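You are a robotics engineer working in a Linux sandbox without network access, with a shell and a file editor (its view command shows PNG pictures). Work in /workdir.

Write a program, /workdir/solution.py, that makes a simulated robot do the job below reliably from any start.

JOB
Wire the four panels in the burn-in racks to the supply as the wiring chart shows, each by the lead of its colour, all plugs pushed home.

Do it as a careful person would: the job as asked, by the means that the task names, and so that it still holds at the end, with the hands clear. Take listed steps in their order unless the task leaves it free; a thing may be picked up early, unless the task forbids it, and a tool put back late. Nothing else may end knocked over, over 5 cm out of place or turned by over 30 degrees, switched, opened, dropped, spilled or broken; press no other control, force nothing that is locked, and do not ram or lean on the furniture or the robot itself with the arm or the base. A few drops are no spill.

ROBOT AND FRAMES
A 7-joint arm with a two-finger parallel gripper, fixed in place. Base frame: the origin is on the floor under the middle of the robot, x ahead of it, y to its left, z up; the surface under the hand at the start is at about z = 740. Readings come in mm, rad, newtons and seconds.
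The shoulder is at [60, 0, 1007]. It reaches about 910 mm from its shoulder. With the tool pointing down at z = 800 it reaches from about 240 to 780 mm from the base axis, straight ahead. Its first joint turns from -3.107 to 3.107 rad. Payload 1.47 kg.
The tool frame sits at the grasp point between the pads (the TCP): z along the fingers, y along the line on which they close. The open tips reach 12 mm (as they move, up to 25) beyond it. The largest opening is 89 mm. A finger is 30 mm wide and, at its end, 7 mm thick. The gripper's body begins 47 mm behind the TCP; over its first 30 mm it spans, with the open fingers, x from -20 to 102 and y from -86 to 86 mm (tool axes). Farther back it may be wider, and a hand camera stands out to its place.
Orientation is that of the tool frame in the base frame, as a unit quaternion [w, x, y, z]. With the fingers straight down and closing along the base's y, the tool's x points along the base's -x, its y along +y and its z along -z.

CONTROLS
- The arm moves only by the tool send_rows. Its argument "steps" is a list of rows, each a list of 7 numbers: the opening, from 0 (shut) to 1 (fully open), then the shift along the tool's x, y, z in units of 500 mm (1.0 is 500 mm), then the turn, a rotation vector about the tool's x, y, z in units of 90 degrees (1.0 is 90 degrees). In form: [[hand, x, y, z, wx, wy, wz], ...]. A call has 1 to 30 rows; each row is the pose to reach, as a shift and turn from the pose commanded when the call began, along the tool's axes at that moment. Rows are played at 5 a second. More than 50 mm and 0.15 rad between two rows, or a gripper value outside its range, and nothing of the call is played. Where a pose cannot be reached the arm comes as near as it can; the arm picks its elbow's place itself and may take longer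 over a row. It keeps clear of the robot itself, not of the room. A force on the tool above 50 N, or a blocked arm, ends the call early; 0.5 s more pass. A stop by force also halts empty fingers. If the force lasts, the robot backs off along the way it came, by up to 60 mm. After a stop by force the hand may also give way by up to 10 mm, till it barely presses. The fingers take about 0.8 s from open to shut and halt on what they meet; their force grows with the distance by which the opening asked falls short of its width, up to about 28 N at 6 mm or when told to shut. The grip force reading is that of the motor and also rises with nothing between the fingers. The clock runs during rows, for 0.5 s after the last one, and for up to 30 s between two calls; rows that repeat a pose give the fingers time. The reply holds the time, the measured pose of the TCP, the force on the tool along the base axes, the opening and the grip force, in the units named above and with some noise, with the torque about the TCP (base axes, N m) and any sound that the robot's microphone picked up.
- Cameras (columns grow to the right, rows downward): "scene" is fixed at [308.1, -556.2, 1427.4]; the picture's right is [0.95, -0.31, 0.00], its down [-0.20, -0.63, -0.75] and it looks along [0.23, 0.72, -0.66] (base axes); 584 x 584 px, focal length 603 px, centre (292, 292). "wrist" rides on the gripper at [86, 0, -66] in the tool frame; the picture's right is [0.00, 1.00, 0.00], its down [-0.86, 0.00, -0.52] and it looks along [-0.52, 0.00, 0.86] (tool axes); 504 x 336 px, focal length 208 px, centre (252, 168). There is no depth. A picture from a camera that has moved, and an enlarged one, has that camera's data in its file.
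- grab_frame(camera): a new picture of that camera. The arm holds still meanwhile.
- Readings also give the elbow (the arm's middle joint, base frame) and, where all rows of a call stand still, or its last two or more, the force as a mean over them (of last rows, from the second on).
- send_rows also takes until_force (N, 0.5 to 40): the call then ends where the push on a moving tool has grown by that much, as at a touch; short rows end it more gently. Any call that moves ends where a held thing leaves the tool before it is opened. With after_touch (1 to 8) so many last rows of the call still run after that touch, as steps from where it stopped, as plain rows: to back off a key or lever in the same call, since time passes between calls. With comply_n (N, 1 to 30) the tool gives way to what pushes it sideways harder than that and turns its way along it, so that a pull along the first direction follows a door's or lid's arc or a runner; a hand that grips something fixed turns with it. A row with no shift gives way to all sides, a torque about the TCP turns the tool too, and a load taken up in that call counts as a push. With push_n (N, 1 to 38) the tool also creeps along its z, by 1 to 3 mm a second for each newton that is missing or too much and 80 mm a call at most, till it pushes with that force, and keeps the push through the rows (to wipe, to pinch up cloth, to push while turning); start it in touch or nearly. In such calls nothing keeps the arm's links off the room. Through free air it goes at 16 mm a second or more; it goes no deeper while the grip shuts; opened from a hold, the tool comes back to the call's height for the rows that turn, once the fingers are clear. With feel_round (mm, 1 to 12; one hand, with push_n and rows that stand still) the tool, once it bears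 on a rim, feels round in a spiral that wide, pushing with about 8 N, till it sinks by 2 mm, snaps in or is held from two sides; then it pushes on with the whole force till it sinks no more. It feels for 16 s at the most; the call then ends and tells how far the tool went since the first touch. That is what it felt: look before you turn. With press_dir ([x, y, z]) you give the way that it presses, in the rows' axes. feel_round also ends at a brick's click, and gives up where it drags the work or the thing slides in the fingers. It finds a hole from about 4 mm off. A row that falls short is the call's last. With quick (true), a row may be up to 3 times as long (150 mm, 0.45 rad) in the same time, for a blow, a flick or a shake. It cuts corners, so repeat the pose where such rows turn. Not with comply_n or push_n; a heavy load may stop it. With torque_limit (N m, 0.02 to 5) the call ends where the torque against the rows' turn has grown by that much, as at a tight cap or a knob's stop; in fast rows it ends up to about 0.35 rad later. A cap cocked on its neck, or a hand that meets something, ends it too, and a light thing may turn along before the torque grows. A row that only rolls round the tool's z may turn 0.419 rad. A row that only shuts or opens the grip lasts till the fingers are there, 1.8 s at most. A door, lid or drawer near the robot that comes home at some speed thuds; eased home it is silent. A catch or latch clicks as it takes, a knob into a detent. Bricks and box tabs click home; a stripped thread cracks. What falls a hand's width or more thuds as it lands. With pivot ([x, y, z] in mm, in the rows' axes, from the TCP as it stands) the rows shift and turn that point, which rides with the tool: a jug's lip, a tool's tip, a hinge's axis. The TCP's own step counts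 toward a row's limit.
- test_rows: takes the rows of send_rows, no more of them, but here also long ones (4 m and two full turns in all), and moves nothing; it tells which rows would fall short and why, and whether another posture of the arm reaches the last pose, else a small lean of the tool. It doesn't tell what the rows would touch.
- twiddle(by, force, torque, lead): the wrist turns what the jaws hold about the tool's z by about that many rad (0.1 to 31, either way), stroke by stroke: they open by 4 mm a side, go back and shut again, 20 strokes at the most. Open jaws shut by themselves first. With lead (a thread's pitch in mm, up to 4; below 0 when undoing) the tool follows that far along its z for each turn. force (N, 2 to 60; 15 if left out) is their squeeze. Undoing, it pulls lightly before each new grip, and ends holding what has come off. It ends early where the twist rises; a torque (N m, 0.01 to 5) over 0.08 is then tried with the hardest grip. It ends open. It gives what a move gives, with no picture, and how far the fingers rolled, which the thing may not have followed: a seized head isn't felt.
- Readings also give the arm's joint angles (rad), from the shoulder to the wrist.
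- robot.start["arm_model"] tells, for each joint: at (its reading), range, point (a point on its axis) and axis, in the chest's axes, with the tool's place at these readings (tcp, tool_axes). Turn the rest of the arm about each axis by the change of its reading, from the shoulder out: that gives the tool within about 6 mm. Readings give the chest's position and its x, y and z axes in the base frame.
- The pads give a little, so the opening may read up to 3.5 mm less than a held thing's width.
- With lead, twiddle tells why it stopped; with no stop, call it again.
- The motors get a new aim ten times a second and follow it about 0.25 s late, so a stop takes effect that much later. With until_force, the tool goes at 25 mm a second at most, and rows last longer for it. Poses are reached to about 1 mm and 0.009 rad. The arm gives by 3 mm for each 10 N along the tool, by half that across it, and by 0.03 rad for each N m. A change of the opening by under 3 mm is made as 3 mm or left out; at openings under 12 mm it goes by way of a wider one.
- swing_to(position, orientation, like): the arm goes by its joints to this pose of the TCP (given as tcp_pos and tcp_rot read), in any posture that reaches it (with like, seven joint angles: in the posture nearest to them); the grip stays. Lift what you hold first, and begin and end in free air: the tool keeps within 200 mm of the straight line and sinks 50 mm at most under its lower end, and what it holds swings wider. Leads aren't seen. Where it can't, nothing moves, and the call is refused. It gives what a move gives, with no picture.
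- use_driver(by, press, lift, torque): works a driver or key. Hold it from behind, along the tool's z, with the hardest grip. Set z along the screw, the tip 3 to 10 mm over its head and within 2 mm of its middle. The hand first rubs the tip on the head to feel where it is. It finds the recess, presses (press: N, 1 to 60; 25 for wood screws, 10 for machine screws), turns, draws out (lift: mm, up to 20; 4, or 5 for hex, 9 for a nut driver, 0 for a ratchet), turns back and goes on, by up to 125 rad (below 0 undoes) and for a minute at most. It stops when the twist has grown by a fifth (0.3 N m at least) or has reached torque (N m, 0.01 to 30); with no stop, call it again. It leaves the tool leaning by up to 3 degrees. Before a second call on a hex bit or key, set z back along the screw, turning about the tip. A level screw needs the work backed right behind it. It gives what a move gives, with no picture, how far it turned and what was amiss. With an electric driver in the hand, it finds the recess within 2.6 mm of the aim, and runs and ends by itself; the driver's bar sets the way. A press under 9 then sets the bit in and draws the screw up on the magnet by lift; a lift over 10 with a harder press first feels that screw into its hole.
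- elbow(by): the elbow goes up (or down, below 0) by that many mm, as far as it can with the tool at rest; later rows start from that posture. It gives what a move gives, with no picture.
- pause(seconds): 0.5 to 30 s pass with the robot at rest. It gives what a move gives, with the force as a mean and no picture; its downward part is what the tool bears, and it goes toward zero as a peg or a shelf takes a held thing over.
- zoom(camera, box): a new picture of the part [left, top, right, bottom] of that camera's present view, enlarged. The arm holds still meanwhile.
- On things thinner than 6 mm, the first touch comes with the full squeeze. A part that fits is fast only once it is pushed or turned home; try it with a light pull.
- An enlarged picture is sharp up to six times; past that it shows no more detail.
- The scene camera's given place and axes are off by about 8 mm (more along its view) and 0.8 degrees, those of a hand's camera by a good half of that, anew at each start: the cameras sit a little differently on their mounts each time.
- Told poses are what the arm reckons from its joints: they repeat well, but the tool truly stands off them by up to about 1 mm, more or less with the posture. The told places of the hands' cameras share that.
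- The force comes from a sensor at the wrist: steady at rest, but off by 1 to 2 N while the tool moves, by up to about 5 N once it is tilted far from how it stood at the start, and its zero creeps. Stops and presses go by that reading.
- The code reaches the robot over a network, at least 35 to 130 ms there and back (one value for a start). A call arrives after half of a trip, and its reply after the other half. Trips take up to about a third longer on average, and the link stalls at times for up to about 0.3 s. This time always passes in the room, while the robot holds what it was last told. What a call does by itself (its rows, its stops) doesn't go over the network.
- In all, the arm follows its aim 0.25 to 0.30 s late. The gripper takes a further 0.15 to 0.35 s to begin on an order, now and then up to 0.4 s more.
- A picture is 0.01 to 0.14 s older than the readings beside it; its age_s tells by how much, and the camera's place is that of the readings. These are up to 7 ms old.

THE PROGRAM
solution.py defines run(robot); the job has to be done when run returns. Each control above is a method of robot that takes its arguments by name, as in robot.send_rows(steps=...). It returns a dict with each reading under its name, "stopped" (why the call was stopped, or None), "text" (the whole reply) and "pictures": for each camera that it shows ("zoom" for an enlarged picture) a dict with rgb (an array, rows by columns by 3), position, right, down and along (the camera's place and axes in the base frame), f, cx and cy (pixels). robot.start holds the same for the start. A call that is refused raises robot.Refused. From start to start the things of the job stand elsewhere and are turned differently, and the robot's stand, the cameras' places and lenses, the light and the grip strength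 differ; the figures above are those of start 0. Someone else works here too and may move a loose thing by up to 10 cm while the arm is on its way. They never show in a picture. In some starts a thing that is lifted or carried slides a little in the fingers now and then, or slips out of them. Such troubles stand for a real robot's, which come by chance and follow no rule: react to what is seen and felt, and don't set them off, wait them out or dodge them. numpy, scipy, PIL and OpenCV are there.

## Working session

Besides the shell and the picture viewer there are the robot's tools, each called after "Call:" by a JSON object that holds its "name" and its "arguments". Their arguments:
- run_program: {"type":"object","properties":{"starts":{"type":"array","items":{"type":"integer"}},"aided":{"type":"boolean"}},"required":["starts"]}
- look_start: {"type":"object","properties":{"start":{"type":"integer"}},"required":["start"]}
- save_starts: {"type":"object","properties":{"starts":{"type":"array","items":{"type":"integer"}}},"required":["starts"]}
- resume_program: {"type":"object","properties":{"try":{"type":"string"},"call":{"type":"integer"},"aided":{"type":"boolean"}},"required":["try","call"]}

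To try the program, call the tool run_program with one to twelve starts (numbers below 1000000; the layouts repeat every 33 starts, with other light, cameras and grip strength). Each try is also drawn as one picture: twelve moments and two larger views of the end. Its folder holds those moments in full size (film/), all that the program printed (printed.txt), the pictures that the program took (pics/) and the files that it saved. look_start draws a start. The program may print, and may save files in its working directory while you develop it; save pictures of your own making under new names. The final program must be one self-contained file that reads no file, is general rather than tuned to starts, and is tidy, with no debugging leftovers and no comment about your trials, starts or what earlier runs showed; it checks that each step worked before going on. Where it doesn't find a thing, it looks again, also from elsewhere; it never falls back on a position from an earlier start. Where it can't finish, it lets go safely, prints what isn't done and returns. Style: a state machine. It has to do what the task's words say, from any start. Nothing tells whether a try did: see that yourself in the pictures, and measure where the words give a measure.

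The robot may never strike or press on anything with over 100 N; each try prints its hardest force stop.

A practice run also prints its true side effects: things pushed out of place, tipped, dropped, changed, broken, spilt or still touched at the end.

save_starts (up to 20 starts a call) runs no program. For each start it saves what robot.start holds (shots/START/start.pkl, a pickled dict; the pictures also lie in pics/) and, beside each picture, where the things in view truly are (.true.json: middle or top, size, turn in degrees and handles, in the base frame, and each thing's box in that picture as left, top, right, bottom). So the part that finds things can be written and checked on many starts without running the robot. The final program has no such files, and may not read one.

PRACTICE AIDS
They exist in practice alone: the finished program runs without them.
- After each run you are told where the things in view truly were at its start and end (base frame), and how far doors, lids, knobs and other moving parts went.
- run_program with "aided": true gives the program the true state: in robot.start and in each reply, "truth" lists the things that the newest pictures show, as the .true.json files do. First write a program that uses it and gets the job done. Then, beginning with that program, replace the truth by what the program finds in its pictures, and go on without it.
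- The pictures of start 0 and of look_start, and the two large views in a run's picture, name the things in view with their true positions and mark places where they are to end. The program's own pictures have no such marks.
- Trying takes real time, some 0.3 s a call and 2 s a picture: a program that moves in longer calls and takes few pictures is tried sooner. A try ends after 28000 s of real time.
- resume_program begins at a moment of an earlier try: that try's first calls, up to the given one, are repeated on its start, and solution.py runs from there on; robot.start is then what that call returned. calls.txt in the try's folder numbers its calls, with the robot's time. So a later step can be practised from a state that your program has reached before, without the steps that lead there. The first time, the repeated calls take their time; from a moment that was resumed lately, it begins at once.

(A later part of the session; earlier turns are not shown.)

```bash
cd /workdir && cat src/g_plan.py
```

```text
# ---------------------------------------------------------------- planning a grip

TIP_GAP = 0.8
LEAD_LENGTH = 540.0
PINCH_OPENING = 16.0


@dataclass(eq=False)
class Task:
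    """One plug and its socket; the socket's x points into it."""
    name: str
    colour: str
    kind: str
    socket: Pose
    after: "Task" = None
    other_end: "Task" = None
    seen: Pose = None
    last_place: np.ndarray = None
    false_places: tuple = ()
    plan: "Plan" = None
    done: bool = False
    failures: int = 0
    put_off: bool = False

    @property
    def shape(self):
        return ROUND if self.kind == "round" else FLAT

    def within_reach(self, place, more=0.0):
        """Whether the plug can be there, or that near, with the lead's other end in its socket."""
        other = self.other_end
        return not other.done or np.linalg.norm(place - other.socket.at) < LEAD_LENGTH + more

    def seats(self, shape):
        """The poses of the plug when it is home."""
        rolls = {ROUND: [0], FLAT: [0, 180], FLAT_ON_EDGE: [90, 270]}[shape]
        return [self.socket @ Pose(np.array([-HALF_LENGTH, 0, 0]), turn([1, 0, 0], roll)) for roll in rolls]


@dataclass
class Plan:
    """How a plug is put home: the tool's pose in the plug's frame, and the plug's pose in its socket."""
    shape: Shape
    grip: Pose
    seat: Pose


def level(pose):
    return Pose(pose.at, turn(UP, yaw_of(pose.axes[:, 0])))


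def grip_on(shape, tilt):
    """The tool's pose in the frame of a lying plug: fingertips just off the bench, and short of the socket."""
    sin, cos = np.sin(np.radians(tilt)), np.cos(np.radians(tilt))
    back = 8.0 if tilt == 0 else 21 * sin - 12 * cos + (4 + 9.8 * cos) / sin - 12.0
    return Pose(np.array([-back, 0, 12 * sin + 21 * cos + 4 + TIP_GAP - shape.half_height]), hand(0, tilt))


def fits(arm, pose, opening, room):
    """Whether the hand has that much room there, and the arm an easy posture there and above."""
    if arm.room.clearance(pose, opening) < room:
        return False
    postures = [arm.chain.solve(pose.shifted(rise * UP)) for rise in (0, 40)]
    return (all(joints is not None and strain(joints) < 1.1 for joints in postures)
            and np.abs(postures[0] - postures[1]).max() < 1.0)


def skewed(seat, angle):
    """The seat, turned a little about its own axis so that the hand comes nearer to the robot."""
    return seat @ Pose(np.zeros(3), turn([1, 0, 0], -angle * np.sign(seat.axes[1, 2])))


def insertions(arm, task, shape):
    """The plans by which the hand can put the plug home, the best first."""
    tilts = (0,) if shape is ROUND else (55, 60, 50, 65, 45, 40, 35, 30)
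    seats = sorted(task.seats(shape), key=lambda seat: seat.axes[:, 2] @ seat.at)
    for skew in (0, 1.5, 3):
        found = [Plan(shape, grip_on(shape, tilt), skewed(seat, skew)) for seat in seats for tilt in tilts]
        found = [plan for plan in found if fits(arm, plan.seat @ plan.grip, shape.opening, 1.0)]
        if found:
            return found
    return []


def usable(arm, plans, pose, room=3.0):
    """The first of the plans whose grip fits on a plug that lies there, or None."""
    return next((plan for plan in plans if fits(arm, level(pose) @ plan.grip, plan.shape.opening, room)), None)


def grips_from_above(arm, pose, opening, alongs=(0,)):
    """The tool's poses that fit on a thing there, fingers upright and past it or just off the bench."""
    tips = Pose(np.array([*pose.at[:2], max(pose.at[2] - 14, TABLE + TIP_GAP)]), level(pose).axes)
    grips = (tips @ Pose(np.array([along, 0, 25]), hand(yaw, 0)) for along in alongs for yaw in (0, 180))
    return [grip for grip in grips if fits(arm, grip, opening, 4.0)]


def spot_cost(arm, spot, cluttered):
    """How badly a plug would lie there: on other leads, or near the fixtures."""
    footprint = spot.point(grid(np.arange(-36, 31, 3), np.arange(-24, 25, 3), [-3]))
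    return 3 * cluttered(footprint).sum() + 4 * max(60 - arm.room.distance(spot.at, arm.room.plates), 0)


def plan_tow(arm, task, grip, plug, cluttered):
    """The tool's poses that lift a pinched lead and draw its plug, now about at `plug`, onto the open bench.

    Also gives the place where the plug will come to lie.
    """
    length, other = np.linalg.norm((plug - grip.at)[:2]), task.other_end
    anchor = other.socket.at if other.done else grip.at
    tether = max(LEAD_LENGTH - 1.2 * length - 110, np.linalg.norm(grip.at - anchor) + 5)
    ends = grid(np.arange(340, 541, 20), grip.at[1] + np.arange(-240, 241, 20), [TABLE + 28])
    ends = ends[(np.linalg.norm(ends - anchor, axis=1) < tether) & (np.linalg.norm(ends - plug, axis=1) > length + 50)]
    spots = [Pose(end + length * unit(plug - end), turn(UP, yaw_of(plug - end))) for end in ends]
    spots = [Pose(spot.at * [1, 1, 0] + (TABLE + AXIS_HEIGHT) * UP, spot.axes) for spot in spots]
    costs = [np.linalg.norm(end - grip.at) / 3 + max(spot.at[0] - 520, 0) + spot_cost(arm, spot, cluttered)
             for end, spot in zip(ends, spots)]
    for k in np.argsort(costs)[:40]:
        down = Pose(ends[k], grip.axes)
        height = max(grip.at[2] + 30, TABLE + 25 + np.clip(length, 55, 130))
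        path = [grip.toward(down, share) for share in (0, 0.15, 0.6, 1)]
        path[1:3] = [pose.shifted((height - pose.at[2]) * UP) for pose in path[1:3]]
        if arm.can_follow(path, PINCH_OPENING):
            return path, spots[k].at
    raise Trouble("there is no good place to draw the plug to")


def plan_lay_down(arm, task, plug, grasp, cluttered):
    """The tool's poses that draw a held plug straight away from its lead's other end, onto a good spot.

    That takes the kinks out of the lead, which would tip the plug. `grasp` took it as it lay at `plug`.
    """
    other = task.other_end
    root = other.socket.point([-80, 0, 0]) if other.done else plug.point([-330, 0, 0])
    lying = Pose(plug.at * [1, 1, 0] + (TABLE + AXIS_HEIGHT) * UP, level(plug).axes)
    grip, plans = lying.inverse() @ grasp, insertions(arm, task, task.shape)
    spots = [Pose(at, turn(UP, yaw_of(at - root) + more)) for more in (0, 25, -25)
             for at in grid(np.arange(380, 581, 20), root[1] + np.arange(-380, 381, 20), [lying.at[2]])
             if 200 < np.linalg.norm(at - root) < LEAD_LENGTH - 170]
    costs = [abs(np.linalg.norm(spot.at - root) - 340) / 2 + np.linalg.norm(spot.at - plug.at) / 4
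             + np.linalg.norm(spot.at - task.socket.at) / 4 + abs(spot.local(root)[1]) / 3
             + spot_cost(arm, spot, cluttered) + 30 * (np.linalg.norm(spot.at - plug.at) < 15) for spot in spots]
    for spot in (spots[k] for k in np.argsort(costs)[:150]):
        down, back = spot @ grip, -spot.axes[:, 0]
        path = [down.shifted(130 * back + 45 * UP), down.shifted(90 * back + 12 * UP), down.shifted(10 * UP)]
        if fits(arm, down, 30, 6) and usable(arm, plans, spot, 8) and arm.can_follow(path, 20):
            return spot, path
    return lying, [grasp.shifted(40 * UP), grasp.shifted(10 * UP)]


def plan_retreat(arm, length):
    """The tool's poses back along the fingers, so that leads slide off them; upward where the room is in the way."""
    path = [arm.aim]
    for _ in range(length // 5):
        least = min(4, arm.room.clearance(path[-1], arm.opening))
        steps = [path[-1].shifted(5 * unit(steep * UP - arm.aim.axes[:, 2])) for steep in (0, 0.5, 1.5, 5, 100)]
        path.append(next((pose for pose in steps if arm.room.clearance(pose, arm.opening) >= least), steps[-1]))
    return path[1:]
```

```bash
cd /workdir && cat src/h_job.py
```

```text
# ---------------------------------------------------------------- the job

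MOST_SURVEYS, MOST_FAILURES, MOST_INSPECTIONS = 6, 14, 5
LOOK_DOWN = 31


class Wiring:
    """A state machine: each state is a method that returns the next one."""

    def __init__(self, robot):
        self.robot, self.arm = robot, Arm(robot)
        self.supply, self.tasks, self.task = None, [], None
        self.plug = self.grasp_pose = self.held = self.bench = None
        self.surveys = self.inspections = self.troubles_holding = 0

    def run(self):
        state = self.survey
        while state:
            try:
                state = state()
            except (Trouble, self.robot.Refused) as trouble:
                print(f"{state.__name__}: {trouble}")
                state = self.recover

    # -- learning the station

    def survey(self):
        """Find the racks and the supply, read their labels and the chart, and list the tasks."""
        arm, nudge = self.arm, self.surveys
        self.surveys += 1
        arm.go_to_one_of([camera_on(np.array([560.0, 130.0 + 40 * (0, 1, -1)[nudge % 3], TABLE]), 460 + 15 * nudge, 0, 38)])
        racks = sorted(find_racks(arm.picture()), key=lambda rack: -rack[1])
        if len(racks) != 2:
            raise Trouble("the two racks are not in sight")
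        supply = (racks[0] + racks[1]) / 2 + [-31, -9, 10]
        self.furnish([Pose(rack, np.eye(3)) for rack in racks], Pose(supply, np.eye(3)))
        chart = read_chart(arm.look(supply + [215, 0, 80], 420 + 20 * nudge, 0, 68 + 12 * (nudge % 2), 1.5))
        sightings = []
        for numbers, place, far, yaw, tilt in (
                ([4, 5, 6, 7], supply, 230, 0, 48), ([0, 1], racks[0], 250, 70, 45), ([0, 1], racks[0], 240, -115, -20),
                ([4, 5, 6, 7], supply, 240, -140, -12), ([2, 3], racks[1], 250, -75, 45), ([2, 3], racks[1], 240, 110, -15),
                ([4, 5, 6, 7], supply, 240, 140, -12)):
            view = arm.look(place, far + 10 * nudge, yaw, tilt, 2, short=90 if yaw == 0 else 8 * nudge)
            uv = find_holes(view) if place is supply else find_slots(view, place)
            if uv is not None:
                sightings.append((view, numbers, uv))
        if chart is None or any(sum(numbers[0] == first for _, numbers, _ in sightings) < 2 for first in (0, 2, 4)):
            raise Trouble("the chart or some sockets could not be made out")
        places, miss = triangulate(arm.mount, sightings, np.repeat([SLOT_HEIGHT, HOLE_HEIGHT], 4))
        if miss > 0.6:
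            raise Trouble("the pictures of the sockets disagree")
        self.list_tasks(chart, places, [view for view, _, _ in sightings])
        return self.choose

    def furnish(self, racks, supply):
        self.arm.room = Room()
        for rack in racks:
            self.arm.room.add_rack(rack.shifted((TABLE - rack.at[2]) * UP))
        self.arm.room.add_supply(supply.shifted((TABLE - supply.at[2]) * UP))
        self.supply = supply

    def list_tasks(self, chart, places, views):
        groups = [places[:2], places[2:4], places[4:]]
        *racks, supply = [Pose(group.mean(axis=0), turn(UP, yaw_of(group[0] - group[-1]) - 90)) for group in groups]
        self.furnish(racks, supply)
        slots = [Pose(places[k], racks[k // 2].axes @ turn([0, 1, 0], 90) @ turn([1, 0, 0], 90)) for k in range(4)]
        holes = [Pose(place, supply.axes) for place in places[4:]]
        panels = assign([np.max([label_scores(view, place + rack.axes @ [-98, -15, -32], -18 * rack.axes[:, 1],
                                              14 * rack.axes[:, 0], "ABCD") for view in views], axis=0)
                         for place, rack in zip(places, np.repeat(racks, 2))], "ABCD")
        channels = assign([np.max([label_scores(view, hole.at + 28 * UP, -16 * hole.axes[:, 1], 14 * UP, "1234", True)
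                                   for view in views], axis=0) for hole in holes], "1234")
        if not panels or not channels:
            raise Trouble("the labels could not be read")
        print("chart:", ", ".join(" ".join(row) for row in chart))
        rounds, flats = [], {}
        for panel, colour, channel in chart:
            near = Task(f"{colour} lead to channel {channel}", colour, "round", holes[channels.index(channel)])
            far = Task(f"{colour} lead to panel {panel}", colour, "flat", slots[panels.index(panel)], other_end=near)
            near.other_end = flats[panels.index(panel)] = far
            rounds.append(near)
        flats[1].after, flats[2].after = flats[0], flats[3]
        self.tasks = rounds + [flats[k] for k in (0, 1, 3, 2)]

    # -- finding a plug

    def choose(self):
        """The supply's ends first; in each rack the outer panel first, as the hand leans over the inner one."""
        waiting = [task for task in self.tasks if not task.done and task.failures < MOST_FAILURES]
        if not waiting or self.arm.heard("pop"):
            return self.inspect
        waiting = [task for task in waiting if task.kind == waiting[0].kind and task.after not in waiting]
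        self.task = min(waiting, key=lambda task: task.put_off)
        return self.locate if self.task.seen else self.search

    def overviews(self):
        """Pictures of the bench from above, beginning where the plug was last known to be."""
        arm, middle, known = self.arm, self.supply.at[1], self.task.last_place
        spots = [(500, middle + side) for side in (0, 230, -230)]
        spots += [(x, middle + side) for x, sides in ((620, (-160, 160)), (480, (-420, 420))) for side in sides]
        if known is not None:
            spots.insert(0, (np.clip(known[0], 470, 560), known[1]))
        for x, y in spots:
            spot = np.array([x, y + 12 * (self.task.failures % 3), TABLE])
            if self.task.within_reach(spot, 200):
                arm.go_to_one_of(camera_on(spot - [90, 0, 0], far, 0, tilt) for far in (400, 350) for tilt in (25, 10, 40, -5))
                yield arm.picture(spot, 1.6)

    def search(self):
        """Look over the bench, noting every plug that is still to be wired; failing that, note where the lead ends."""
        task, lead = self.task, np.zeros((0, 3))
        for view in self.overviews():
            for colour in COLOURS:
                self.note_plugs(view, [end for end in self.tasks if end.colour == colour and not end.done])
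            if task.seen:
                return self.locate
            finder = PlugFinder(view, task.colour)
            places = finder.patches(self.arm.room, LEAD_THICKNESS / 2, 0.8, 3.5)
            lead = np.concatenate([lead, [place for place in places if task.within_reach(place)] or lead[:0]])
        if task.last_place is None:
            if len(lead) < 20:
                raise Trouble(f"the {task.colour} lead is not in sight")
            start = lead.mean(axis=0) if task.other_end.last_place is None else task.other_end.last_place
            task.last_place = lead[np.argsort(np.linalg.norm(lead - start, axis=1))[-5]]
        return self.tow

    def note_plugs(self, view, ends):
        if all(task.seen for task in ends):
            return
        for pose in PlugFinder(view, ends[0].colour).plugs(self.arm.room):
            known = [task.seen.at for task in ends if task.seen] + [place for task in ends for place in task.false_places]
            if ends[0].within_reach(pose.at) and all(np.linalg.norm(place - pose.at) > 15 for place in known):
                plug = identify([PlugFinder(self.arm.picture(pose.at, 5), ends[0].colour)], pose, [task.kind for task in ends])
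                for task in ends:
                    if plug.sure and task.kind == plug.shape.kind and not task.seen:
                        task.seen = plug.pose

    def locate(self):
        """Measure the plug from straight above and from the side, and plan the grip."""
        arm, task = self.arm, self.task
        rough, task.seen = task.seen, None
        yaw = yaw_of(rough.axes[:, 0])
        arm.go_to_one_of(camera_on(rough.at, far, yaw + more, LOOK_DOWN + lean)
                         for lean in (0, 20) for more in (0, 90, -90, 180) for far in (190, 230))
        above = PlugFinder(arm.picture(rough.at, 2.5), task.colour)
        found = min(above.plugs(arm.room), key=lambda pose: np.linalg.norm(pose.at - rough.at), default=None)
        if found is None:
            task.false_places = (rough.at, *task.false_places[:2])
            return self.search
        arm.go_to_one_of(arm.aim.shifted(side * found.axes[:, 1] + rise * UP) for rise in (0, 40) for side in (90, -90, 60, -60))
        finders = [above, PlugFinder(arm.picture(found.at, 4), task.colour)]
        self.plug = plug = identify(finders, found, [end.kind for end in (task, task.other_end) if not end.done])
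        if not plug.sure:
            task.false_places = (found.at, *task.false_places[:2])
            raise Trouble("what lies there does not look like a plug")
        if plug.shape.kind != task.kind:
            task.other_end.seen = plug.pose
            raise Trouble("the plug there is the lead's other end")
        task.seen, task.last_place = plug.pose, plug.pose.at
        self.bench = PlugFinder(arm.picture(), task.colour)
        task.plan = usable(arm, insertions(arm, task, plug.shape), plug.pose)
        grips = [level(plug.pose) @ task.plan.grip] if task.plan else grips_from_above(arm, plug.pose, plug.shape.opening, (0, -8, 8))
        if not grips or covered(finders, plug) or task.failures % 4 == 3:
            return self.tow
        rise = max(TABLE + plug.shape.half_height - plug.pose.at[2], 0) + (LEAD_THICKNESS if crowded(above, plug) else 0)
        self.grasp_pose = grips[0].shifted(rise * UP)
        return self.grasp

    def tow(self):
        """Pinch the lead near a plug that the hand cannot get at, and draw the plug out onto the open bench."""
        arm, task = self.arm, self.task
        plug, task.last_place, task.seen, task.false_places = task.last_place, None, None, ()
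        inward = np.sign(self.supply.at[1] - plug[1])
        spot = np.array([np.clip(plug[0] - 40, 440, self.supply.at[0] - 70), plug[1] + 60 * inward, TABLE])
        views = []
        for shift in ([0, 0, 0], [-100, 0, 0], [0, 100 * inward, 0]):
            arm.go_to_one_of(camera_on(spot + shift - [back, 0, 0], far, 0, tilt)
                             for back in (0, 40) for far in (320, 370) for tilt in (LOOK_DOWN, 45, 15))
            views.append(arm.picture(spot, 1.4))
        leads = {colour: lead_points([PlugFinder(view, colour) for view in views], arm.room) for colour in COLOURS}
        pinches = find_pinches(leads.pop(task.colour), np.concatenate(list(leads.values())))
        pinches = sorted((pinch for pinch in pinches if np.linalg.norm(pinch.at - plug) > 40),
                         key=lambda pinch: abs(np.linalg.norm(pinch.at - plug) - 20 * (task.failures % 4)))
        grip = next((grip for pinch in pinches for grip in grips_from_above(arm, pinch, PINCH_OPENING)), None)
        if grip is None:
            raise Trouble("no free piece of the lead is in sight")
        path, place = plan_tow(arm, task, grip, plug, PlugFinder(views[1], task.colour).cluttered)
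        arm.grip(PINCH_OPENING)
        arm.travel(grip.shifted(45 * UP))
        if arm.touch(grip.shifted(-2 * UP), 4, 4):
            arm.move(arm.aim.shifted(TIP_GAP * UP))
        arm.grip(0)
        if arm.width < 0.8:
            raise Trouble("the fingers missed the lead")
        if any(arm.touch(pose, 4, 15) for pose in path[1:]):
            raise Trouble("the lead does not come freely")
        task.failures, task.last_place = task.failures + 1, place
        arm.grip(24)
        arm.slip_out(plan_retreat(arm, 70))
        return self.search

    # -- wiring it

    def grasp(self):
        arm, plug, grasp = self.arm, self.plug, self.grasp_pose
        arm.grip(plug.shape.opening)
        arm.travel(grasp.shifted(40 * UP))
        arm.move(grasp.shifted(14 * UP))
        again = fit_plug([PlugFinder(arm.picture(plug.pose.at, 3), self.task.colour)], plug.shape, plug.pose, [2, 2, 0, 0, 0, 4])
        if again.contrast < 0.24 or np.linalg.norm(again.pose.at - plug.pose.at) > 2.5:
            raise Trouble("the plug has moved")
        if arm.touch(grasp):
            if arm.pose.at[2] > grasp.at[2] + 5.5:
                raise Trouble("something is under the fingers")
            arm.move(arm.aim.shifted(TIP_GAP * UP))
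        arm.grip(0)
        if not 10.5 < arm.width < 20.5:
            raise Trouble(f"the fingers closed to {arm.width} mm")
        self.held, self.troubles_holding = between_pads(arm.pose.inverse() @ plug.pose), 0
        arm.move(arm.aim.shifted(40 * UP), 10)
        if self.task.plan is None or abs(arm.width - plug.shape.width) > 0.9:
            self.task.failures += 1
            return self.lay_down
        self.check_held()
        return self.carry

    def lay_down(self):
        """Put the held plug back on the bench, on a spot where it can be taken well."""
        arm, task = self.arm, self.task
        spot, path = plan_lay_down(arm, task, self.plug.pose, self.grasp_pose, self.bench.cluttered)
        arm.travel(path[0], self.load())
        for pose in path[1:]:
            arm.move(pose, 15)
        arm.touch(path[-1].shifted(-9.5 * UP))
        arm.grip(30)
        self.held, task.seen, task.last_place = None, spot, spot.at
        arm.move(arm.aim.shifted(45 * UP))
        return self.choose

    def load(self):
        return self.held.point(np.concatenate([self.plug.shape.tip, self.plug.shape.body]))

    def check_held(self):
        """See that the plug sits between the fingers as it was taken."""
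        arm, shape = self.arm, self.plug.shape
        expected = arm.pose @ self.held
        plug = fit_plug([PlugFinder(arm.picture(expected.at, 4), self.task.colour)], shape, expected, [3, 0.5, 3, 0, 6, 1])
        if plug.contrast < 0.25 or abs(arm.width - shape.width) > 1.5:
            raise Trouble("the plug is not seen in the fingers")

    def tool_for(self, plug_pose):
        return plug_pose @ self.held.inverse()

    def carry(self):
        shape, seat = self.plug.shape, self.task.plan.seat
        ready = seat.shifted(-(55 if shape is ROUND else 35) * seat.axes[:, 0])
        self.arm.travel(self.tool_for(ready), self.load())
        self.check_held()
        return self.insert

    def insert(self):
        """Push the plug home till it snaps; where it misses its socket, feel for that first."""
        arm, shape, seat = self.arm, self.plug.shape, self.task.plan.seat
        home, way = self.tool_for(seat), seat.axes[:, 0]
        arm.move(home.shifted(-(shape.tip_length + 6) * way), 8)
        arm.unloaded = arm.force
        arm.heard("snap")
        arm.press(home, way, 25)
        log('      press',pdiff(seat,arm.pose@self.held),arm.sounds)
        if arm.heard("snap"):
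            return self.release
        tip = self.held.point([HALF_LENGTH + shape.tip_length, 0, 0])
        arm.play([arm.aim] * 3, push_n=12, feel_round=4, press_dir=(arm.aim.axes.T @ way).tolist(), pivot=tip.tolist())
        log('      felt',pdiff(seat,arm.pose@self.held),arm.sounds)
        arm.press(arm.pose.shifted(((home.at - arm.pose.at) @ way) * way), way, 30)
        log('      press2',pdiff(seat,arm.pose@self.held),arm.sounds)
        if arm.heard("snap"):
            return self.release
        raise Trouble(f"the plug did not snap in; it stayed {(home.at - arm.pose.at) @ way:.1f} mm short")

    def release(self):
        arm, task = self.arm, self.task
        arm.grip(task.plan.shape.opening)
        self.held = None
        task.done, task.seen, task.last_place = True, None, task.socket.at
        for other in self.tasks:
            other.put_off = False
        arm.aim = arm.pose
        path = plan_retreat(arm, 80 if task.kind == "round" else 130)
        arm.room.add_plug(task, task.socket, (task.other_end if task.kind == "flat" else task).socket.point([-80, 0, 0]))
        arm.slip_out(path)
        return self.choose

    # -- checking, and ending

    def inspect(self):
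        """Check by sight that every wired plug is still home."""
        self.inspections += 1
        for task in (task for task in self.tasks if task.done):
            out = self.sticks_out(task)
            log('   out',task.name,out,self.robot.truth.get('%s %s plug'%(task.kind,task.colour),{}).get('centre'))
            if out is None or out > 4:
                print(f"inspect: the {task.name} has come out")
                task.done = False
                del self.arm.room.plugs[task]
        waiting = any(not task.done and task.failures < MOST_FAILURES for task in self.tasks)
        return self.choose if waiting and self.inspections < MOST_INSPECTIONS else self.finish

    def sticks_out(self, task):
        """How far the plug stands out of its socket; None if it is not seen there."""
        seat = task.seats(task.shape)[0]
        for turned in (0, 35, -35):
            if task.kind == "round":
                view = self.arm.look(seat.at, 210, turned, 38, 4)
            else:
                view = self.arm.look(seat.at, 190, yaw_of(seat.at) + turned, 60, 4, short=70)
            finder = PlugFinder(view, task.colour)
            plug = max((fit_plug([finder], replace(task.shape, tip=task.shape.body), seat.shifted(-out * seat.axes[:, 0]),
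                                 [2, 0.4, 0.4, 3, 1.5, 1.5]) for out in (0, 4, 8)), key=lambda plug: plug.contrast)
            log('      seen',plug.contrast,finder.shows(plug.pose))
            if plug.contrast > 0.27 and finder.shows(plug.pose):
                return -seat.local(plug.pose.at)[0]
        return None

    def recover(self):
        """Free the hand, and go on with what can be done."""
        arm, task = self.arm, self.task
        if task is None:
            return self.survey if self.surveys < MOST_SURVEYS else self.finish
        task.failures += 1
        task.put_off = True
        if task.failures > 2 * MOST_FAILURES:
            return self.finish
        if self.held is not None:
            place = arm.pose.point(self.held.at)
            task.seen, task.last_place = None, place * [1, 1, 0] + TABLE * UP
            self.troubles_holding += 1
            if arm.width > 10 and self.troubles_holding < 3:
                if np.linalg.norm(place - task.socket.at) > 35 or arm.draw_out(-task.socket.axes[:, 0], 30):
                    return self.lay_down
        self.held = None
        if arm.opening < FULL_OPENING:
            arm.grip(max(arm.opening, 28))
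            arm.back_off()
        return self.choose

    def finish(self):
        for task in self.tasks:
            if not task.done:
                print("not done:", task.name)
        return None


def between_pads(pose):
    """A plug's pose in the tool's frame, once the pads have lined it up."""
    forward = unit(pose.axes[:, 0] * [1, 0, 1])
    across = np.array([0, np.sign(pose.axes[1, 1]), 0])
    return Pose(pose.at * [1, 0, 1], frame(forward, np.cross(forward, across)))


def crowded(finder, plug):
    """Whether a lead lies where the fingers come down."""
    half = plug.shape.width / 2
    sides = np.concatenate([np.arange(half + 1.5, half + 14), -np.arange(half + 1.5, half + 14)])
    points = level(plug.pose).point(grid(np.arange(-24, 12), sides, [-3]))
    own = sample(finder.own, finder.view.project(points[np.abs(plug.pose.local(points)[:, 1]) > half + 5])) > 0.5
    return finder.cluttered(points).sum() + own.sum() > 8


def covered(finders, plug):
    """Whether another lead lies across the plug."""
    top = plug.pose.point(grid(np.arange(-20, 12), [-2, 0, 2], [plug.shape.half_height + 1]))
    return all(finder.cluttered(top).sum() > 5 for finder in finders)


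def run(robot):
    Wiring(robot).run()
```

```bash
cd /workdir && cat dbg.py sm.py cl.py ov.py lib.py t16.py t18.py; ls runs | tail -30
```

```text
# ======== development only
import pickle, time
np.set_printoptions(precision=1, suppress=True, linewidth=200)
LOG=[]; LINES=[]; CALLS=[]; CAP=700
RESUME=None; HOOK=lambda W:None
class Stop(BaseException): pass
_print=print
def log(*a):
    LINES.append(' '.join(str(x) for x in a))
def print(*a):
    log('!!',*a)
class Spy:
    def __init__(s,r): s.r=r; s.start=r.start; s.Refused=r.Refused; s.n=0; s.truth={}; s.tag=''; s.last=r.start; s.npic=0
    def __getattr__(s,name):
        f=getattr(s.r,name)
        def call(**k):
            if s.n>=CAP: raise Stop()
            s.n+=1
            try: d=f(**k)
            except s.Refused as e:
                s.n-=1; CALLS.append((s.n,s.tag,name,k,None)); log('      #%d REFUSED'%s.n,name,str(e)[:40],np.array(k.get('position',[])),np.round(s.last['joint angles'],1),np.round(k.get('like',[]),1)); raise
            CALLS.append((s.n,s.tag,name,k,{a:b for a,b in d.items() if a not in('pictures','truth')}))
            if 'tcp_pos' in d: s.last=d
            t=d.get('truth')
            if t: s.truth={x['name']:x for x in (t['things'] if isinstance(t,dict) else t)}
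            for c,p in (d.get('pictures') or {}).items():
                LOG.append(dict(p,n=s.n,tag=s.tag,tcp=s.last['tcp_pos'],rot=s.last['tcp_rot'],w=s.last['gripper_width'],truth=s.truth,held=W.held and (W.held.at,W.held.axes),task=W.task and W.task.name,mount=(W.arm.mount.error.at,W.arm.mount.error.axes)))
            if d.get('heard') not in(None,'snap') or (d.get('stopped') and 'until_force' not in k and 'feel_round' not in k): log('      #%d'%s.n,'heard',d.get('heard'),(d.get('stopped') or '')[:150],d['wrist_force'])
            if name=='swing_to':
                dq=np.array(d['joint angles'])-k['like']
                if np.abs(dq).max()>0.3: log('      #%d swing dq'%s.n,dq,np.array(k['like']))
            if name in('send_rows','swing_to'):
                extra=[l for l in d['text'].split('\n') if l.split(':')[0] not in('clock','tcp_pos','tcp_rot','wrist_force','wrist_torque','gripper_width','grasp_force','joint angles','elbow','chest position','chest axes',"joints allow a turn about the tool's z of",'stops so far','mean force','heard','stopped','truth')]; extra=[e[:110] for e in extra]
                if extra and not d['stopped']: log('      #%d'%s.n,str(extra)[:120],np.round(d['joint angles'],1))
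            return d
        return call
def pdiff(a,b):
    return '%s %s'%(a.local(b.at),np.degrees(rotvec(a.axes.T@b.axes)))
_fit=fit_plug
def fit_plug(finders,shape,pose,spread):
    r=_fit(finders,shape,pose,spread)
    if W.robot.tag not in('search',) and list(spread)!=[3,2.5,0,0,0,8]: log('      fit#%d'%W.robot.n,shape.kind,shape.width,'%.2f %.2f'%(r.contrast,r.coloured),pdiff(pose,r.pose))
    LOG[-1].setdefault('fits',[]).append((shape.kind,shape.width,pose.at,pose.axes,r.pose.at,r.pose.axes,r.contrast,r.coloured))
    return r
SHOTS=0
def shots(s):
    s.arm.picture(); v=View(s.robot.start['pictures']['scene'],Mount()); u=np.clip(v.project(s.task.socket.at+[0,0,30]),60,524).astype(int)
    s.robot.zoom(camera='scene',box=[int(u[0])-60,int(u[1])-60,int(u[0])+60,int(u[1])+60])
import io
SNAPS={}
def _ids():
    g=globals(); return {k:v for k,v in g.items() if isinstance(v,type) and v.__module__==Pose.__module__ or k in('ROUND','FLAT','FLAT_ON_EDGE')}
def snap(s,name):
    ids={id(v):k for k,v in _ids().items()}; ids[id(s.robot)]='robot'
    class P(pickle.Pickler):
        def persistent_id(_,o): return ids.get(id(o))
    d=dict(s.__dict__)
    if d.get('bench') is not None: d['bench']=d['bench'].view, d['bench'].colour
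    if s.held is None and name!='grasp': d['bench']=None
    b=io.BytesIO(); P(b).dump(d); SNAPS.setdefault(s.robot.n,(name,b.getvalue()))
def unsnap(spy,path,n):
    z=pickle.load(open(path+'/snaps.pkl','rb')); name,b=z[n]; ids=dict(_ids(),robot=spy); spy.start=z['start']; spy.n=n
    class U(pickle.Unpickler):
        def persistent_load(_,k): return ids[k]
    w=Wiring(spy); w.__dict__.update(U(io.BytesIO(b)).load())
    if w.bench is not None: w.bench=PlugFinder(*w.bench)
    return w,name
def wrap(name):
    f=getattr(Wiring,name)
    def g(s):
        s.robot.tag=name; n=s.robot.n
        if name not in('choose',): log('#%d %s %s'%(n,name,s.task.name if s.task and name in('locate','search','tow') else ''))
        snap(s,name)
        try:
            r=f(s)
            if name=='release' and s.task.kind=='flat' and SHOTS: shots(s)
        finally:
            if name=='survey' and s.tasks: log('   mount',s.arm.mount.error.at,[t.socket.at for t in s.tasks[::4]])
            if name=='locate' and s.plug and s.task.seen: 
                t=s.robot.truth.get('%s %s plug'%(s.task.kind,s.task.colour))
                log('   at',s.plug.pose.at,'yaw %.0f'%yaw_of(s.plug.pose.axes[:,0]),t and (t['centre'],t['yaw']),s.plug.shape.width,'tilt',s.task.plan and round(np.degrees(np.arccos(min(1,-s.task.plan.grip.axes[2,2])))))
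            if name=='grasp': log('   width',s.arm.width)
        return r
    g.__name__=name; setattr(Wiring,name,g)
for _n in STATES: wrap(_n)
def run(robot):
    global W
    global CAP
    t=time.process_time()
    if RESUME:
        W,name=unsnap(Spy(robot),*RESUME[:2]); CAP=RESUME[1]+RESUME[2]; first=[getattr(W,name)]; survey=W.survey
        def once():
            del W.__dict__['survey']; HOOK(W); return first[0]
        once.__name__='resume'; W.survey=once
    else: W=Wiring(Spy(robot))
    SNAPS['start']=W.robot.start
    try: W.run()
    except Stop: log('!! CAP')
    except Exception:
        import traceback; log(traceback.format_exc()); _print('CRASH',traceback.format_exc()[-200:])
    finally:
        pickle.dump(LOG,open('log.pkl','wb')); pickle.dump(SNAPS,open('snaps.pkl','wb')); pickle.dump(CALLS,open('calls.pkl','wb')); open('log.txt','w').write('\n'.join(LINES)+'\n')
    _print('done',sum(t.done for t in W.tasks),'fails',[t.failures for t in W.tasks],'calls',W.robot.n,'clock',W.robot.last['clock'],'cpu %.0f'%(time.process_time()-t))

_pt=plan_tow
def plan_tow(arm,task,grip,plug,cl):
    log('   pinch',grip.at,'plug',plug); r=_pt(arm,task,grip,plug,cl); log('   to',r[0][-1].at,r[1]); return r
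_pl=plan_lay_down
def plan_lay_down(*a):
    r=_pl(*a); log('   lay',r[0].at,round(yaw_of(r[0].axes[:,0])),len(r[1])); return r
_cov=covered
def covered(f,p):
    r=_cov(f,p)
    if r: log('   covered')
    return r
_cr=crowded
def crowded(f,p):
    r=_cr(f,p)
    if r: log('   crowded')
    return r
_grip=Arm.grip
def grip(s,o):
    _grip(s,o)
    if o==0 and W.robot.tag=='tow': log('   pinched',s.width,s.pose.at,W.robot.last['grasp_force'])
Arm.grip=grip
"""sm.py RUN [starts]: short account"""
import sys,glob,re
run=int(sys.argv[1]); ds=sorted(glob.glob(f'runs/{run:03d}_start*'),key=lambda d:int(d.split('start')[1]))
for d in ds:
    if sys.argv[2:] and d.split('start')[1] not in sys.argv[2:]: continue
    print('==',d.split('start')[1]); cur=''; n=''; seen={}
    for l in open(d+'/log.txt'):
        l=l.rstrip(); out=None
        m=re.match(r'#(\d+) (\w+) ?(.*)',l)
        if m:
            n=m[1]
            if m[3]: cur=re.sub(r' lead to (channel|panel) ','',m[3])
            if m[2] in('tow','lay_down','push_home'): out=m[2].upper()
        elif l.startswith('!!') and 'chart:' not in l or re.search('REFUSED|Traceback|Error|heard (pop|thud)|covered|swing dq|left the|limit|blocked|snag',l): out=re.sub(' +',' ',l.strip())[:130]
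        if out:
            k=(cur,re.sub(r'[-\d. ]','',out)); seen[k]=seen.get(k,0)+1
            if seen[k]<3: print(' ',n,cur,out)
    print('   repeats',{k[0]+' '+k[1][-25:]:v for k,v in seen.items() if v>2})
"""cl.py RUN START from to"""
import pickle,sys,numpy as np
np.set_printoptions(precision=1,suppress=True,linewidth=200)
for n,tag,name,k,r in pickle.load(open(f'runs/{int(sys.argv[1]):03d}_start{sys.argv[2]}/calls.pkl','rb')):
    if int(sys.argv[3])<=n<=int(sys.argv[4]) and (r is None or 'tcp_pos' in r):
        if r is None: print(n,'REFUSED',np.array(k.get('position',[]))); continue
        st=np.array(k['steps'][-1]) if 'steps' in k else None
        print(n,name[:5],'' if st is None else '%d %s %s'%(len(k['steps']),st[1:4]*500,st[4:]*90),[a for a in k if a not in('steps','position','orientation','like','press_dir','pivot')] or '','->',np.array(r['tcp_pos']),np.array(r['wrist_force']),r['gripper_width'],r.get('heard') or '',(r['stopped'] or '')[:45])
"""ov.py RUN START n1 n2 ... : crops of the pictures of these calls with the best fit"""
import sys
from lib import *
from tools import mont
def loadlog(run,start): return pickle.load(open(glob.glob(f'runs/{int(run):03d}_start{start}')[0]+'/log.pkl','rb'))
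def viewof(p):
    m=Mount(); m.error=Pose(*p['mount']); return View(p,m)
def shape_of(kind,w): return ROUND if kind=='round' else FLAT if w==15 else FLAT_ON_EDGE
def crop(p,fits,size=372,mm=34,raw=False):
    v=viewof(p); im=np.clip(v.rgb*min(2.5,225/np.percentile(v.rgb,99.5)),0,255).astype(np.uint8)
    if not fits or raw:
        im=cv2.resize(im,(size,size*2//3),interpolation=cv2.INTER_AREA); cv2.putText(im,str(p['n']),(4,16),0,0.5,(0,255,255)); return im
    f=max(fits,key=lambda f:f[6]); sh=shape_of(f[0],f[1]); P=Pose(f[4],f[5]); P0=Pose(f[2],f[3])
    c=v.project(P.at); k=size/(2*mm*v.pixels_per_mm(P.at))
    im=cv2.warpAffine(im,np.array([[k,0,size/2-k*c[0]],[0,k,size/2-k*c[1]]]),(size,size),flags=cv2.INTER_CUBIC)
    for Q,col in ((P0,(0,255,255)),(P,(255,0,255))):
        for q in v.project(Q.point(sh.outline(v,Q)[0])): cv2.circle(im,tuple(int(round(a)) for a in (q-c)*k+size/2),1,col,-1)
    cv2.putText(im,'%d %s%d %.2f %.2f'%(p['n'],f[0],f[1],f[6],f[7]),(4,16),0,0.5,(0,255,255)); return im
if __name__=='__main__':
    L=loadlog(sys.argv[1],sys.argv[2]); ims=[]
    for a in sys.argv[3:]:
        n=int(a.rstrip('r')); i=max(k for k,p in enumerate(L) if p['n']<=n); p=L[i]
        fits=p.get('fits') or (L[i+1].get('fits') if p['tag']=='locate' and i+1<len(L) and L[i+1]['tag']=='locate' else None)
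        ims.append(crop(p,fits,raw=a.endswith('r')))
    mont(ims,'v/a.png',min(4,len(ims)))
import glob,pickle
import os
_here=os.path.dirname(os.path.abspath(__file__))
exec(compile(''.join(open(f).read() for f in sorted(glob.glob(_here+'/src/*.py'))),'all.py','exec'))
np.set_printoptions(precision=2,suppress=True,linewidth=190)
STARTS=[1,2,4,5,7,8,9,11,13,15]
def calib(S):
    m=Mount(); V=lambda t:[View(x,m) for x in S[:-1] if x['tag']==t]
    racks=sorted(find_racks(V('over')[0]),key=lambda r:-r[1]); si=[]
    for k,t in enumerate(('AB','CD')):
        for v in V(t):
            uv=find_slots(v,racks[k])
            if uv is None: print('  no slots',t)
            else: si.append((v,[2*k,2*k+1],uv))
    for v in V('supply'):
        uv=find_holes(v)
        if uv is None: print('  no holes')
        else: si.append((v,[4,5,6,7],uv))
    X,rms=triangulate(m,si,np.array([SLOT_HEIGHT]*4+[HOLE_HEIGHT]*4))
    return m,V,X,rms,racks
from sim import *
for dx,dy in((0,0),(50,0),(0,-50),(50,-50),(0,50)):
  W,T=station(dx,dy); arm=W.arm
  for n in 'abcd': arm.room.plugs[T[n]]=Box(T[n].socket,(-65,-8,-8),(0,8,8))
  out=[]
  for n,o in (('A',None),('A','B'),('B','A'),('D',None),('D','C'),('C','D')):
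    if o: arm.room.plugs[T[o]]=Box(T[o].socket,(-65,-8,-8),(0,8,8))
    for sh in (FLAT,FLAT_ON_EDGE):
        P=insertions(arm,T[n],sh); out.append('%s%s%s:%s'%(n,'|'+o if o else '','e' if sh is FLAT_ON_EDGE else '',' '.join('%d%s'%(tiltof(p),'+-'[int(p.seat.axes[1,2]<0)] if sh is FLAT else '') for p in P)))
    if o: del arm.room.plugs[T[o]]
  print(dx,dy); print('  '+'\n  '.join(a+'   '+b for a,b in zip(out[::2],out[1::2])))
import glob,re,sys,pickle,numpy as np
for run in map(int,sys.argv[1:]):
  for d in sorted(glob.glob(f'runs/{run:03d}_start*')):
    t=open(d+'/log.txt').read(); C={c[0]:c for c in pickle.load(open(d+'/calls.pkl','rb'))}
    for m in re.finditer(r'^#\d+ locate (.*?)\n(.*?)(?=^#\d+ (?:locate|search|inspect)|\Z)',t,re.S|re.M):
        b=m[2]; g=re.search(r'#(\d+) grasp',b)
        if not g: continue
        cr='crowded' in b; felt='felt' in b; bad=re.findall(r'!! (.{0,45})',b); lay='lay_down' in b
        if cr or felt or bad or lay:
            n=int(g[1]); z=next((C[k][4]['tcp_pos'][2] for k in range(n,n+16) if k in C and C[k][2]=='send_rows' and C[k][3]['steps'][0][0]==0),0)
            print(run,d.split('start')[1],n,re.sub(r' lead to \w+ ','',m[1]),'CROWDED'*cr,'z',z,re.search(r'(\d+)\.0 tilt (\w+)',b).groups(),re.findall(r'width ([\d.]+)',b),re.findall(r'press (\[.*?\])',b),re.findall(r'felt (\[.*?\])',b),'LAY'*lay,bad[:1] or '')
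019_start4
019_start5
019_start7
020_start1
020_start2
020_start3
020_start4
020_start5
021_start1
021_start2
021_start4
021_start5
022_start0
022_start1
022_start2
022_start4
022_start5
022_start7
023_start0
024_start2
025_start2
026_start0
027_start0
027_start1
027_start11
027_start2
027_start4
027_start5
027_start8
027_start9
```

```bash
cd /workdir && cp -r src old/src_027 && python sm.py 27; cat sim.py; ls runs/027_start0 runs/027_start0/film; ls runs/027_start0/*.png runs/*.png 2>/dev/null | head
```

```text
== 0
  243 whiteB !! insert: the plug did not snap in; it stayed 6.6 mm short
  343 whiteB TOW
  446 redC #448 heard pop [0.1, 0.5, -1.2]
  448 redC !! inspect: the blue lead to panel D has come out
  448 redC #505 swing dq [ 0.4 0. -0.4 -0. 0. 0. 0. ] [-0.7 0. 0. 2.4 1.5 0.9 -2.2]
  448 redC !! inspect: the red lead to panel C has come out
  575 blueD TOW
  620 blueD !! insert: the plug did not snap in; it stayed 4.6 mm short
  649 blueD LAY_DOWN
  688 blueD !! CAP
   repeats {}
== 1
  145 blue2 TOW
  180 blue2 LAY_DOWN
  360 redC LAY_DOWN
  407 redC #442 swing dq [-0.5 -0. 0.5 0. 0. 0. -0. ] [ 0.4 0. -0.9 2.4 -2. -0.4 1.8]
   repeats {}
== 2
  313 redC LAY_DOWN
  363 redC !! inspect: no place to look from can be reached
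  385 redC !! inspect: no place to look from can be reached
  697 redC !! CAP
   repeats {'redC acetolookfromcanbereached': 14}
== 4
  221 whiteB TOW
  221 whiteB !! tow: the fingers missed the lead
  287 whiteB TOW
  287 whiteB !! tow: the fingers missed the lead
  396 whiteB !! release: a lead holds the hand back
  410 whiteB #411 heard pop [-0.1, -0.4, -1.2]
  410 whiteB #412 heard thud [-0.1, 0.0, -0.7]
  410 whiteB !! inspect: the white lead to panel B has come out
  410 whiteB !! inspect: no place to look from can be reached
  441 whiteB !! inspect: no place to look from can be reached
  461 whiteB !! locate: no place to look from can be reached
  464 whiteB !! locate: no place to look from can be reached
  690 whiteB !! CAP
   repeats {'whiteB acetolookfromcanbereached': 9}
== 5
  240 whiteB #251 heard snap stopped in row 1: the force on the tool passed its limit at 50 N (the readings are from after the stop); the comma
   repeats {}
== 8
  49 yellow3 TOW
  126 white1 !! grasp: the fingers closed to 0.0 mm
  177 white1 !! grasp: the fingers closed to 0.0 mm
  197 blue2 !! grasp: the fingers closed to 3.3 mm
  232 white1 TOW
  302 blue2 #306 heard None the held thing left the tool; the commanded pose is now the measured one [-0.6, -0.6, -2.2]
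  302 blue2 !! carry: a move ended early: the held thing left the tool; the commanded pose is now the measured one
  314 blue2 !! locate: what lies there does not look like a plug
  346 blue2 TOW
  372 blue2 covered
  378 blue2 TOW
  480 whiteB !! locate: no place to look from can be reached
  525 whiteB !! locate: no place to look from can be reached
  541 redC LAY_DOWN
  648 whiteB !! inspect: no place to look from can be reached
  662 whiteB !! inspect: no place to look from can be reached
  688 whiteB !! CAP
   repeats {'white1 rasp:thefingersclosedtomm': 3, 'whiteB acetolookfromcanbereached': 3}
== 9
  194 yellowA !! insert: the plug did not snap in; it stayed -5.3 mm short
  312 yellowA TOW
  312 yellowA !! tow: the lead does not come freely
  395 yellowA TOW
  395 yellowA !! tow: the lead does not come freely
  694 yellowA !! CAP
   repeats {'yellowA TOW': 9, 'yellowA :theleaddoesnotcomefreely': 8}
== 11
  122 red4 #124 heard None the held thing left the tool; the commanded pose is now the measured one [4.1, -5.3, 1.6]
  122 red4 !! carry: a move ended early: the held thing left the tool; the commanded pose is now the measured one
  182 red4 #185 heard thud the held thing left the tool; the commanded pose is now the measured one [0.2, -1.4, 0.3]
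  182 red4 !! carry: a move ended early: the held thing left the tool; the commanded pose is now the measured one
  349 redC LAY_DOWN
  395 redC #397 heard pop [-0.2, -0.4, 1.1]
  397 redC !! inspect: no place to look from can be reached
  419 redC !! inspect: no place to look from can be reached
  688 redC !! CAP
   repeats {'redC acetolookfromcanbereached': 17}
from lib import *
class FakeRobot:
    class Refused(Exception): pass
    def __init__(s): s.start=pickle.load(open('shots/0/start.pkl','rb'))
def station(dx=0,dy=0):
    W=Wiring(FakeRobot()); o=np.array([dx,dy,0.])
    racks=[Pose(np.array([686,444,775.5])+o,np.eye(3)),Pose(np.array([686,-166,775.5])+o,np.eye(3))]
    sup=Pose(np.array([655,130,780.])+o,np.eye(3)); W.furnish(racks,sup)
    R=turn([0,1,0],90)@turn([1,0,0],90); T={}
    for n,y,c,h in zip('ABCD',(485,403,-125,-207),('yellow','white','red','blue'),(106,202,58,154)):
        r=Task(c+'R',c,'round',Pose(np.array([655,h,780.])+o,np.eye(3))); f=Task(n,c,'flat',Pose(np.array([686,y,775.5])+o,R),other_end=r); r.other_end=f
        T[n]=f; T[n.lower()]=r
    return W,T
def put(arm,pose,opening):
    arm.aim=arm.pose=pose; arm.joints=arm.chain.solve(pose); arm.opening=opening
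def tiltof(plan): return round(np.degrees(np.arccos(min(1,-plan.grip.axes[2,2]))))
runs/027_start0:
calls.pkl
calls.txt
film
film.png
log.pkl
log.txt
pics
printed.txt
snaps.pkl
solution.py

runs/027_start0/film:
00_0s.png
01_37s.png
02_71s.png
03_107s.png
04_151s.png
05_210s.png
06_330s.png
07_462s.png
08_603s.png
09_706s.png
10_824s.png
11_945s.png
runs/027_start0/film.png
```

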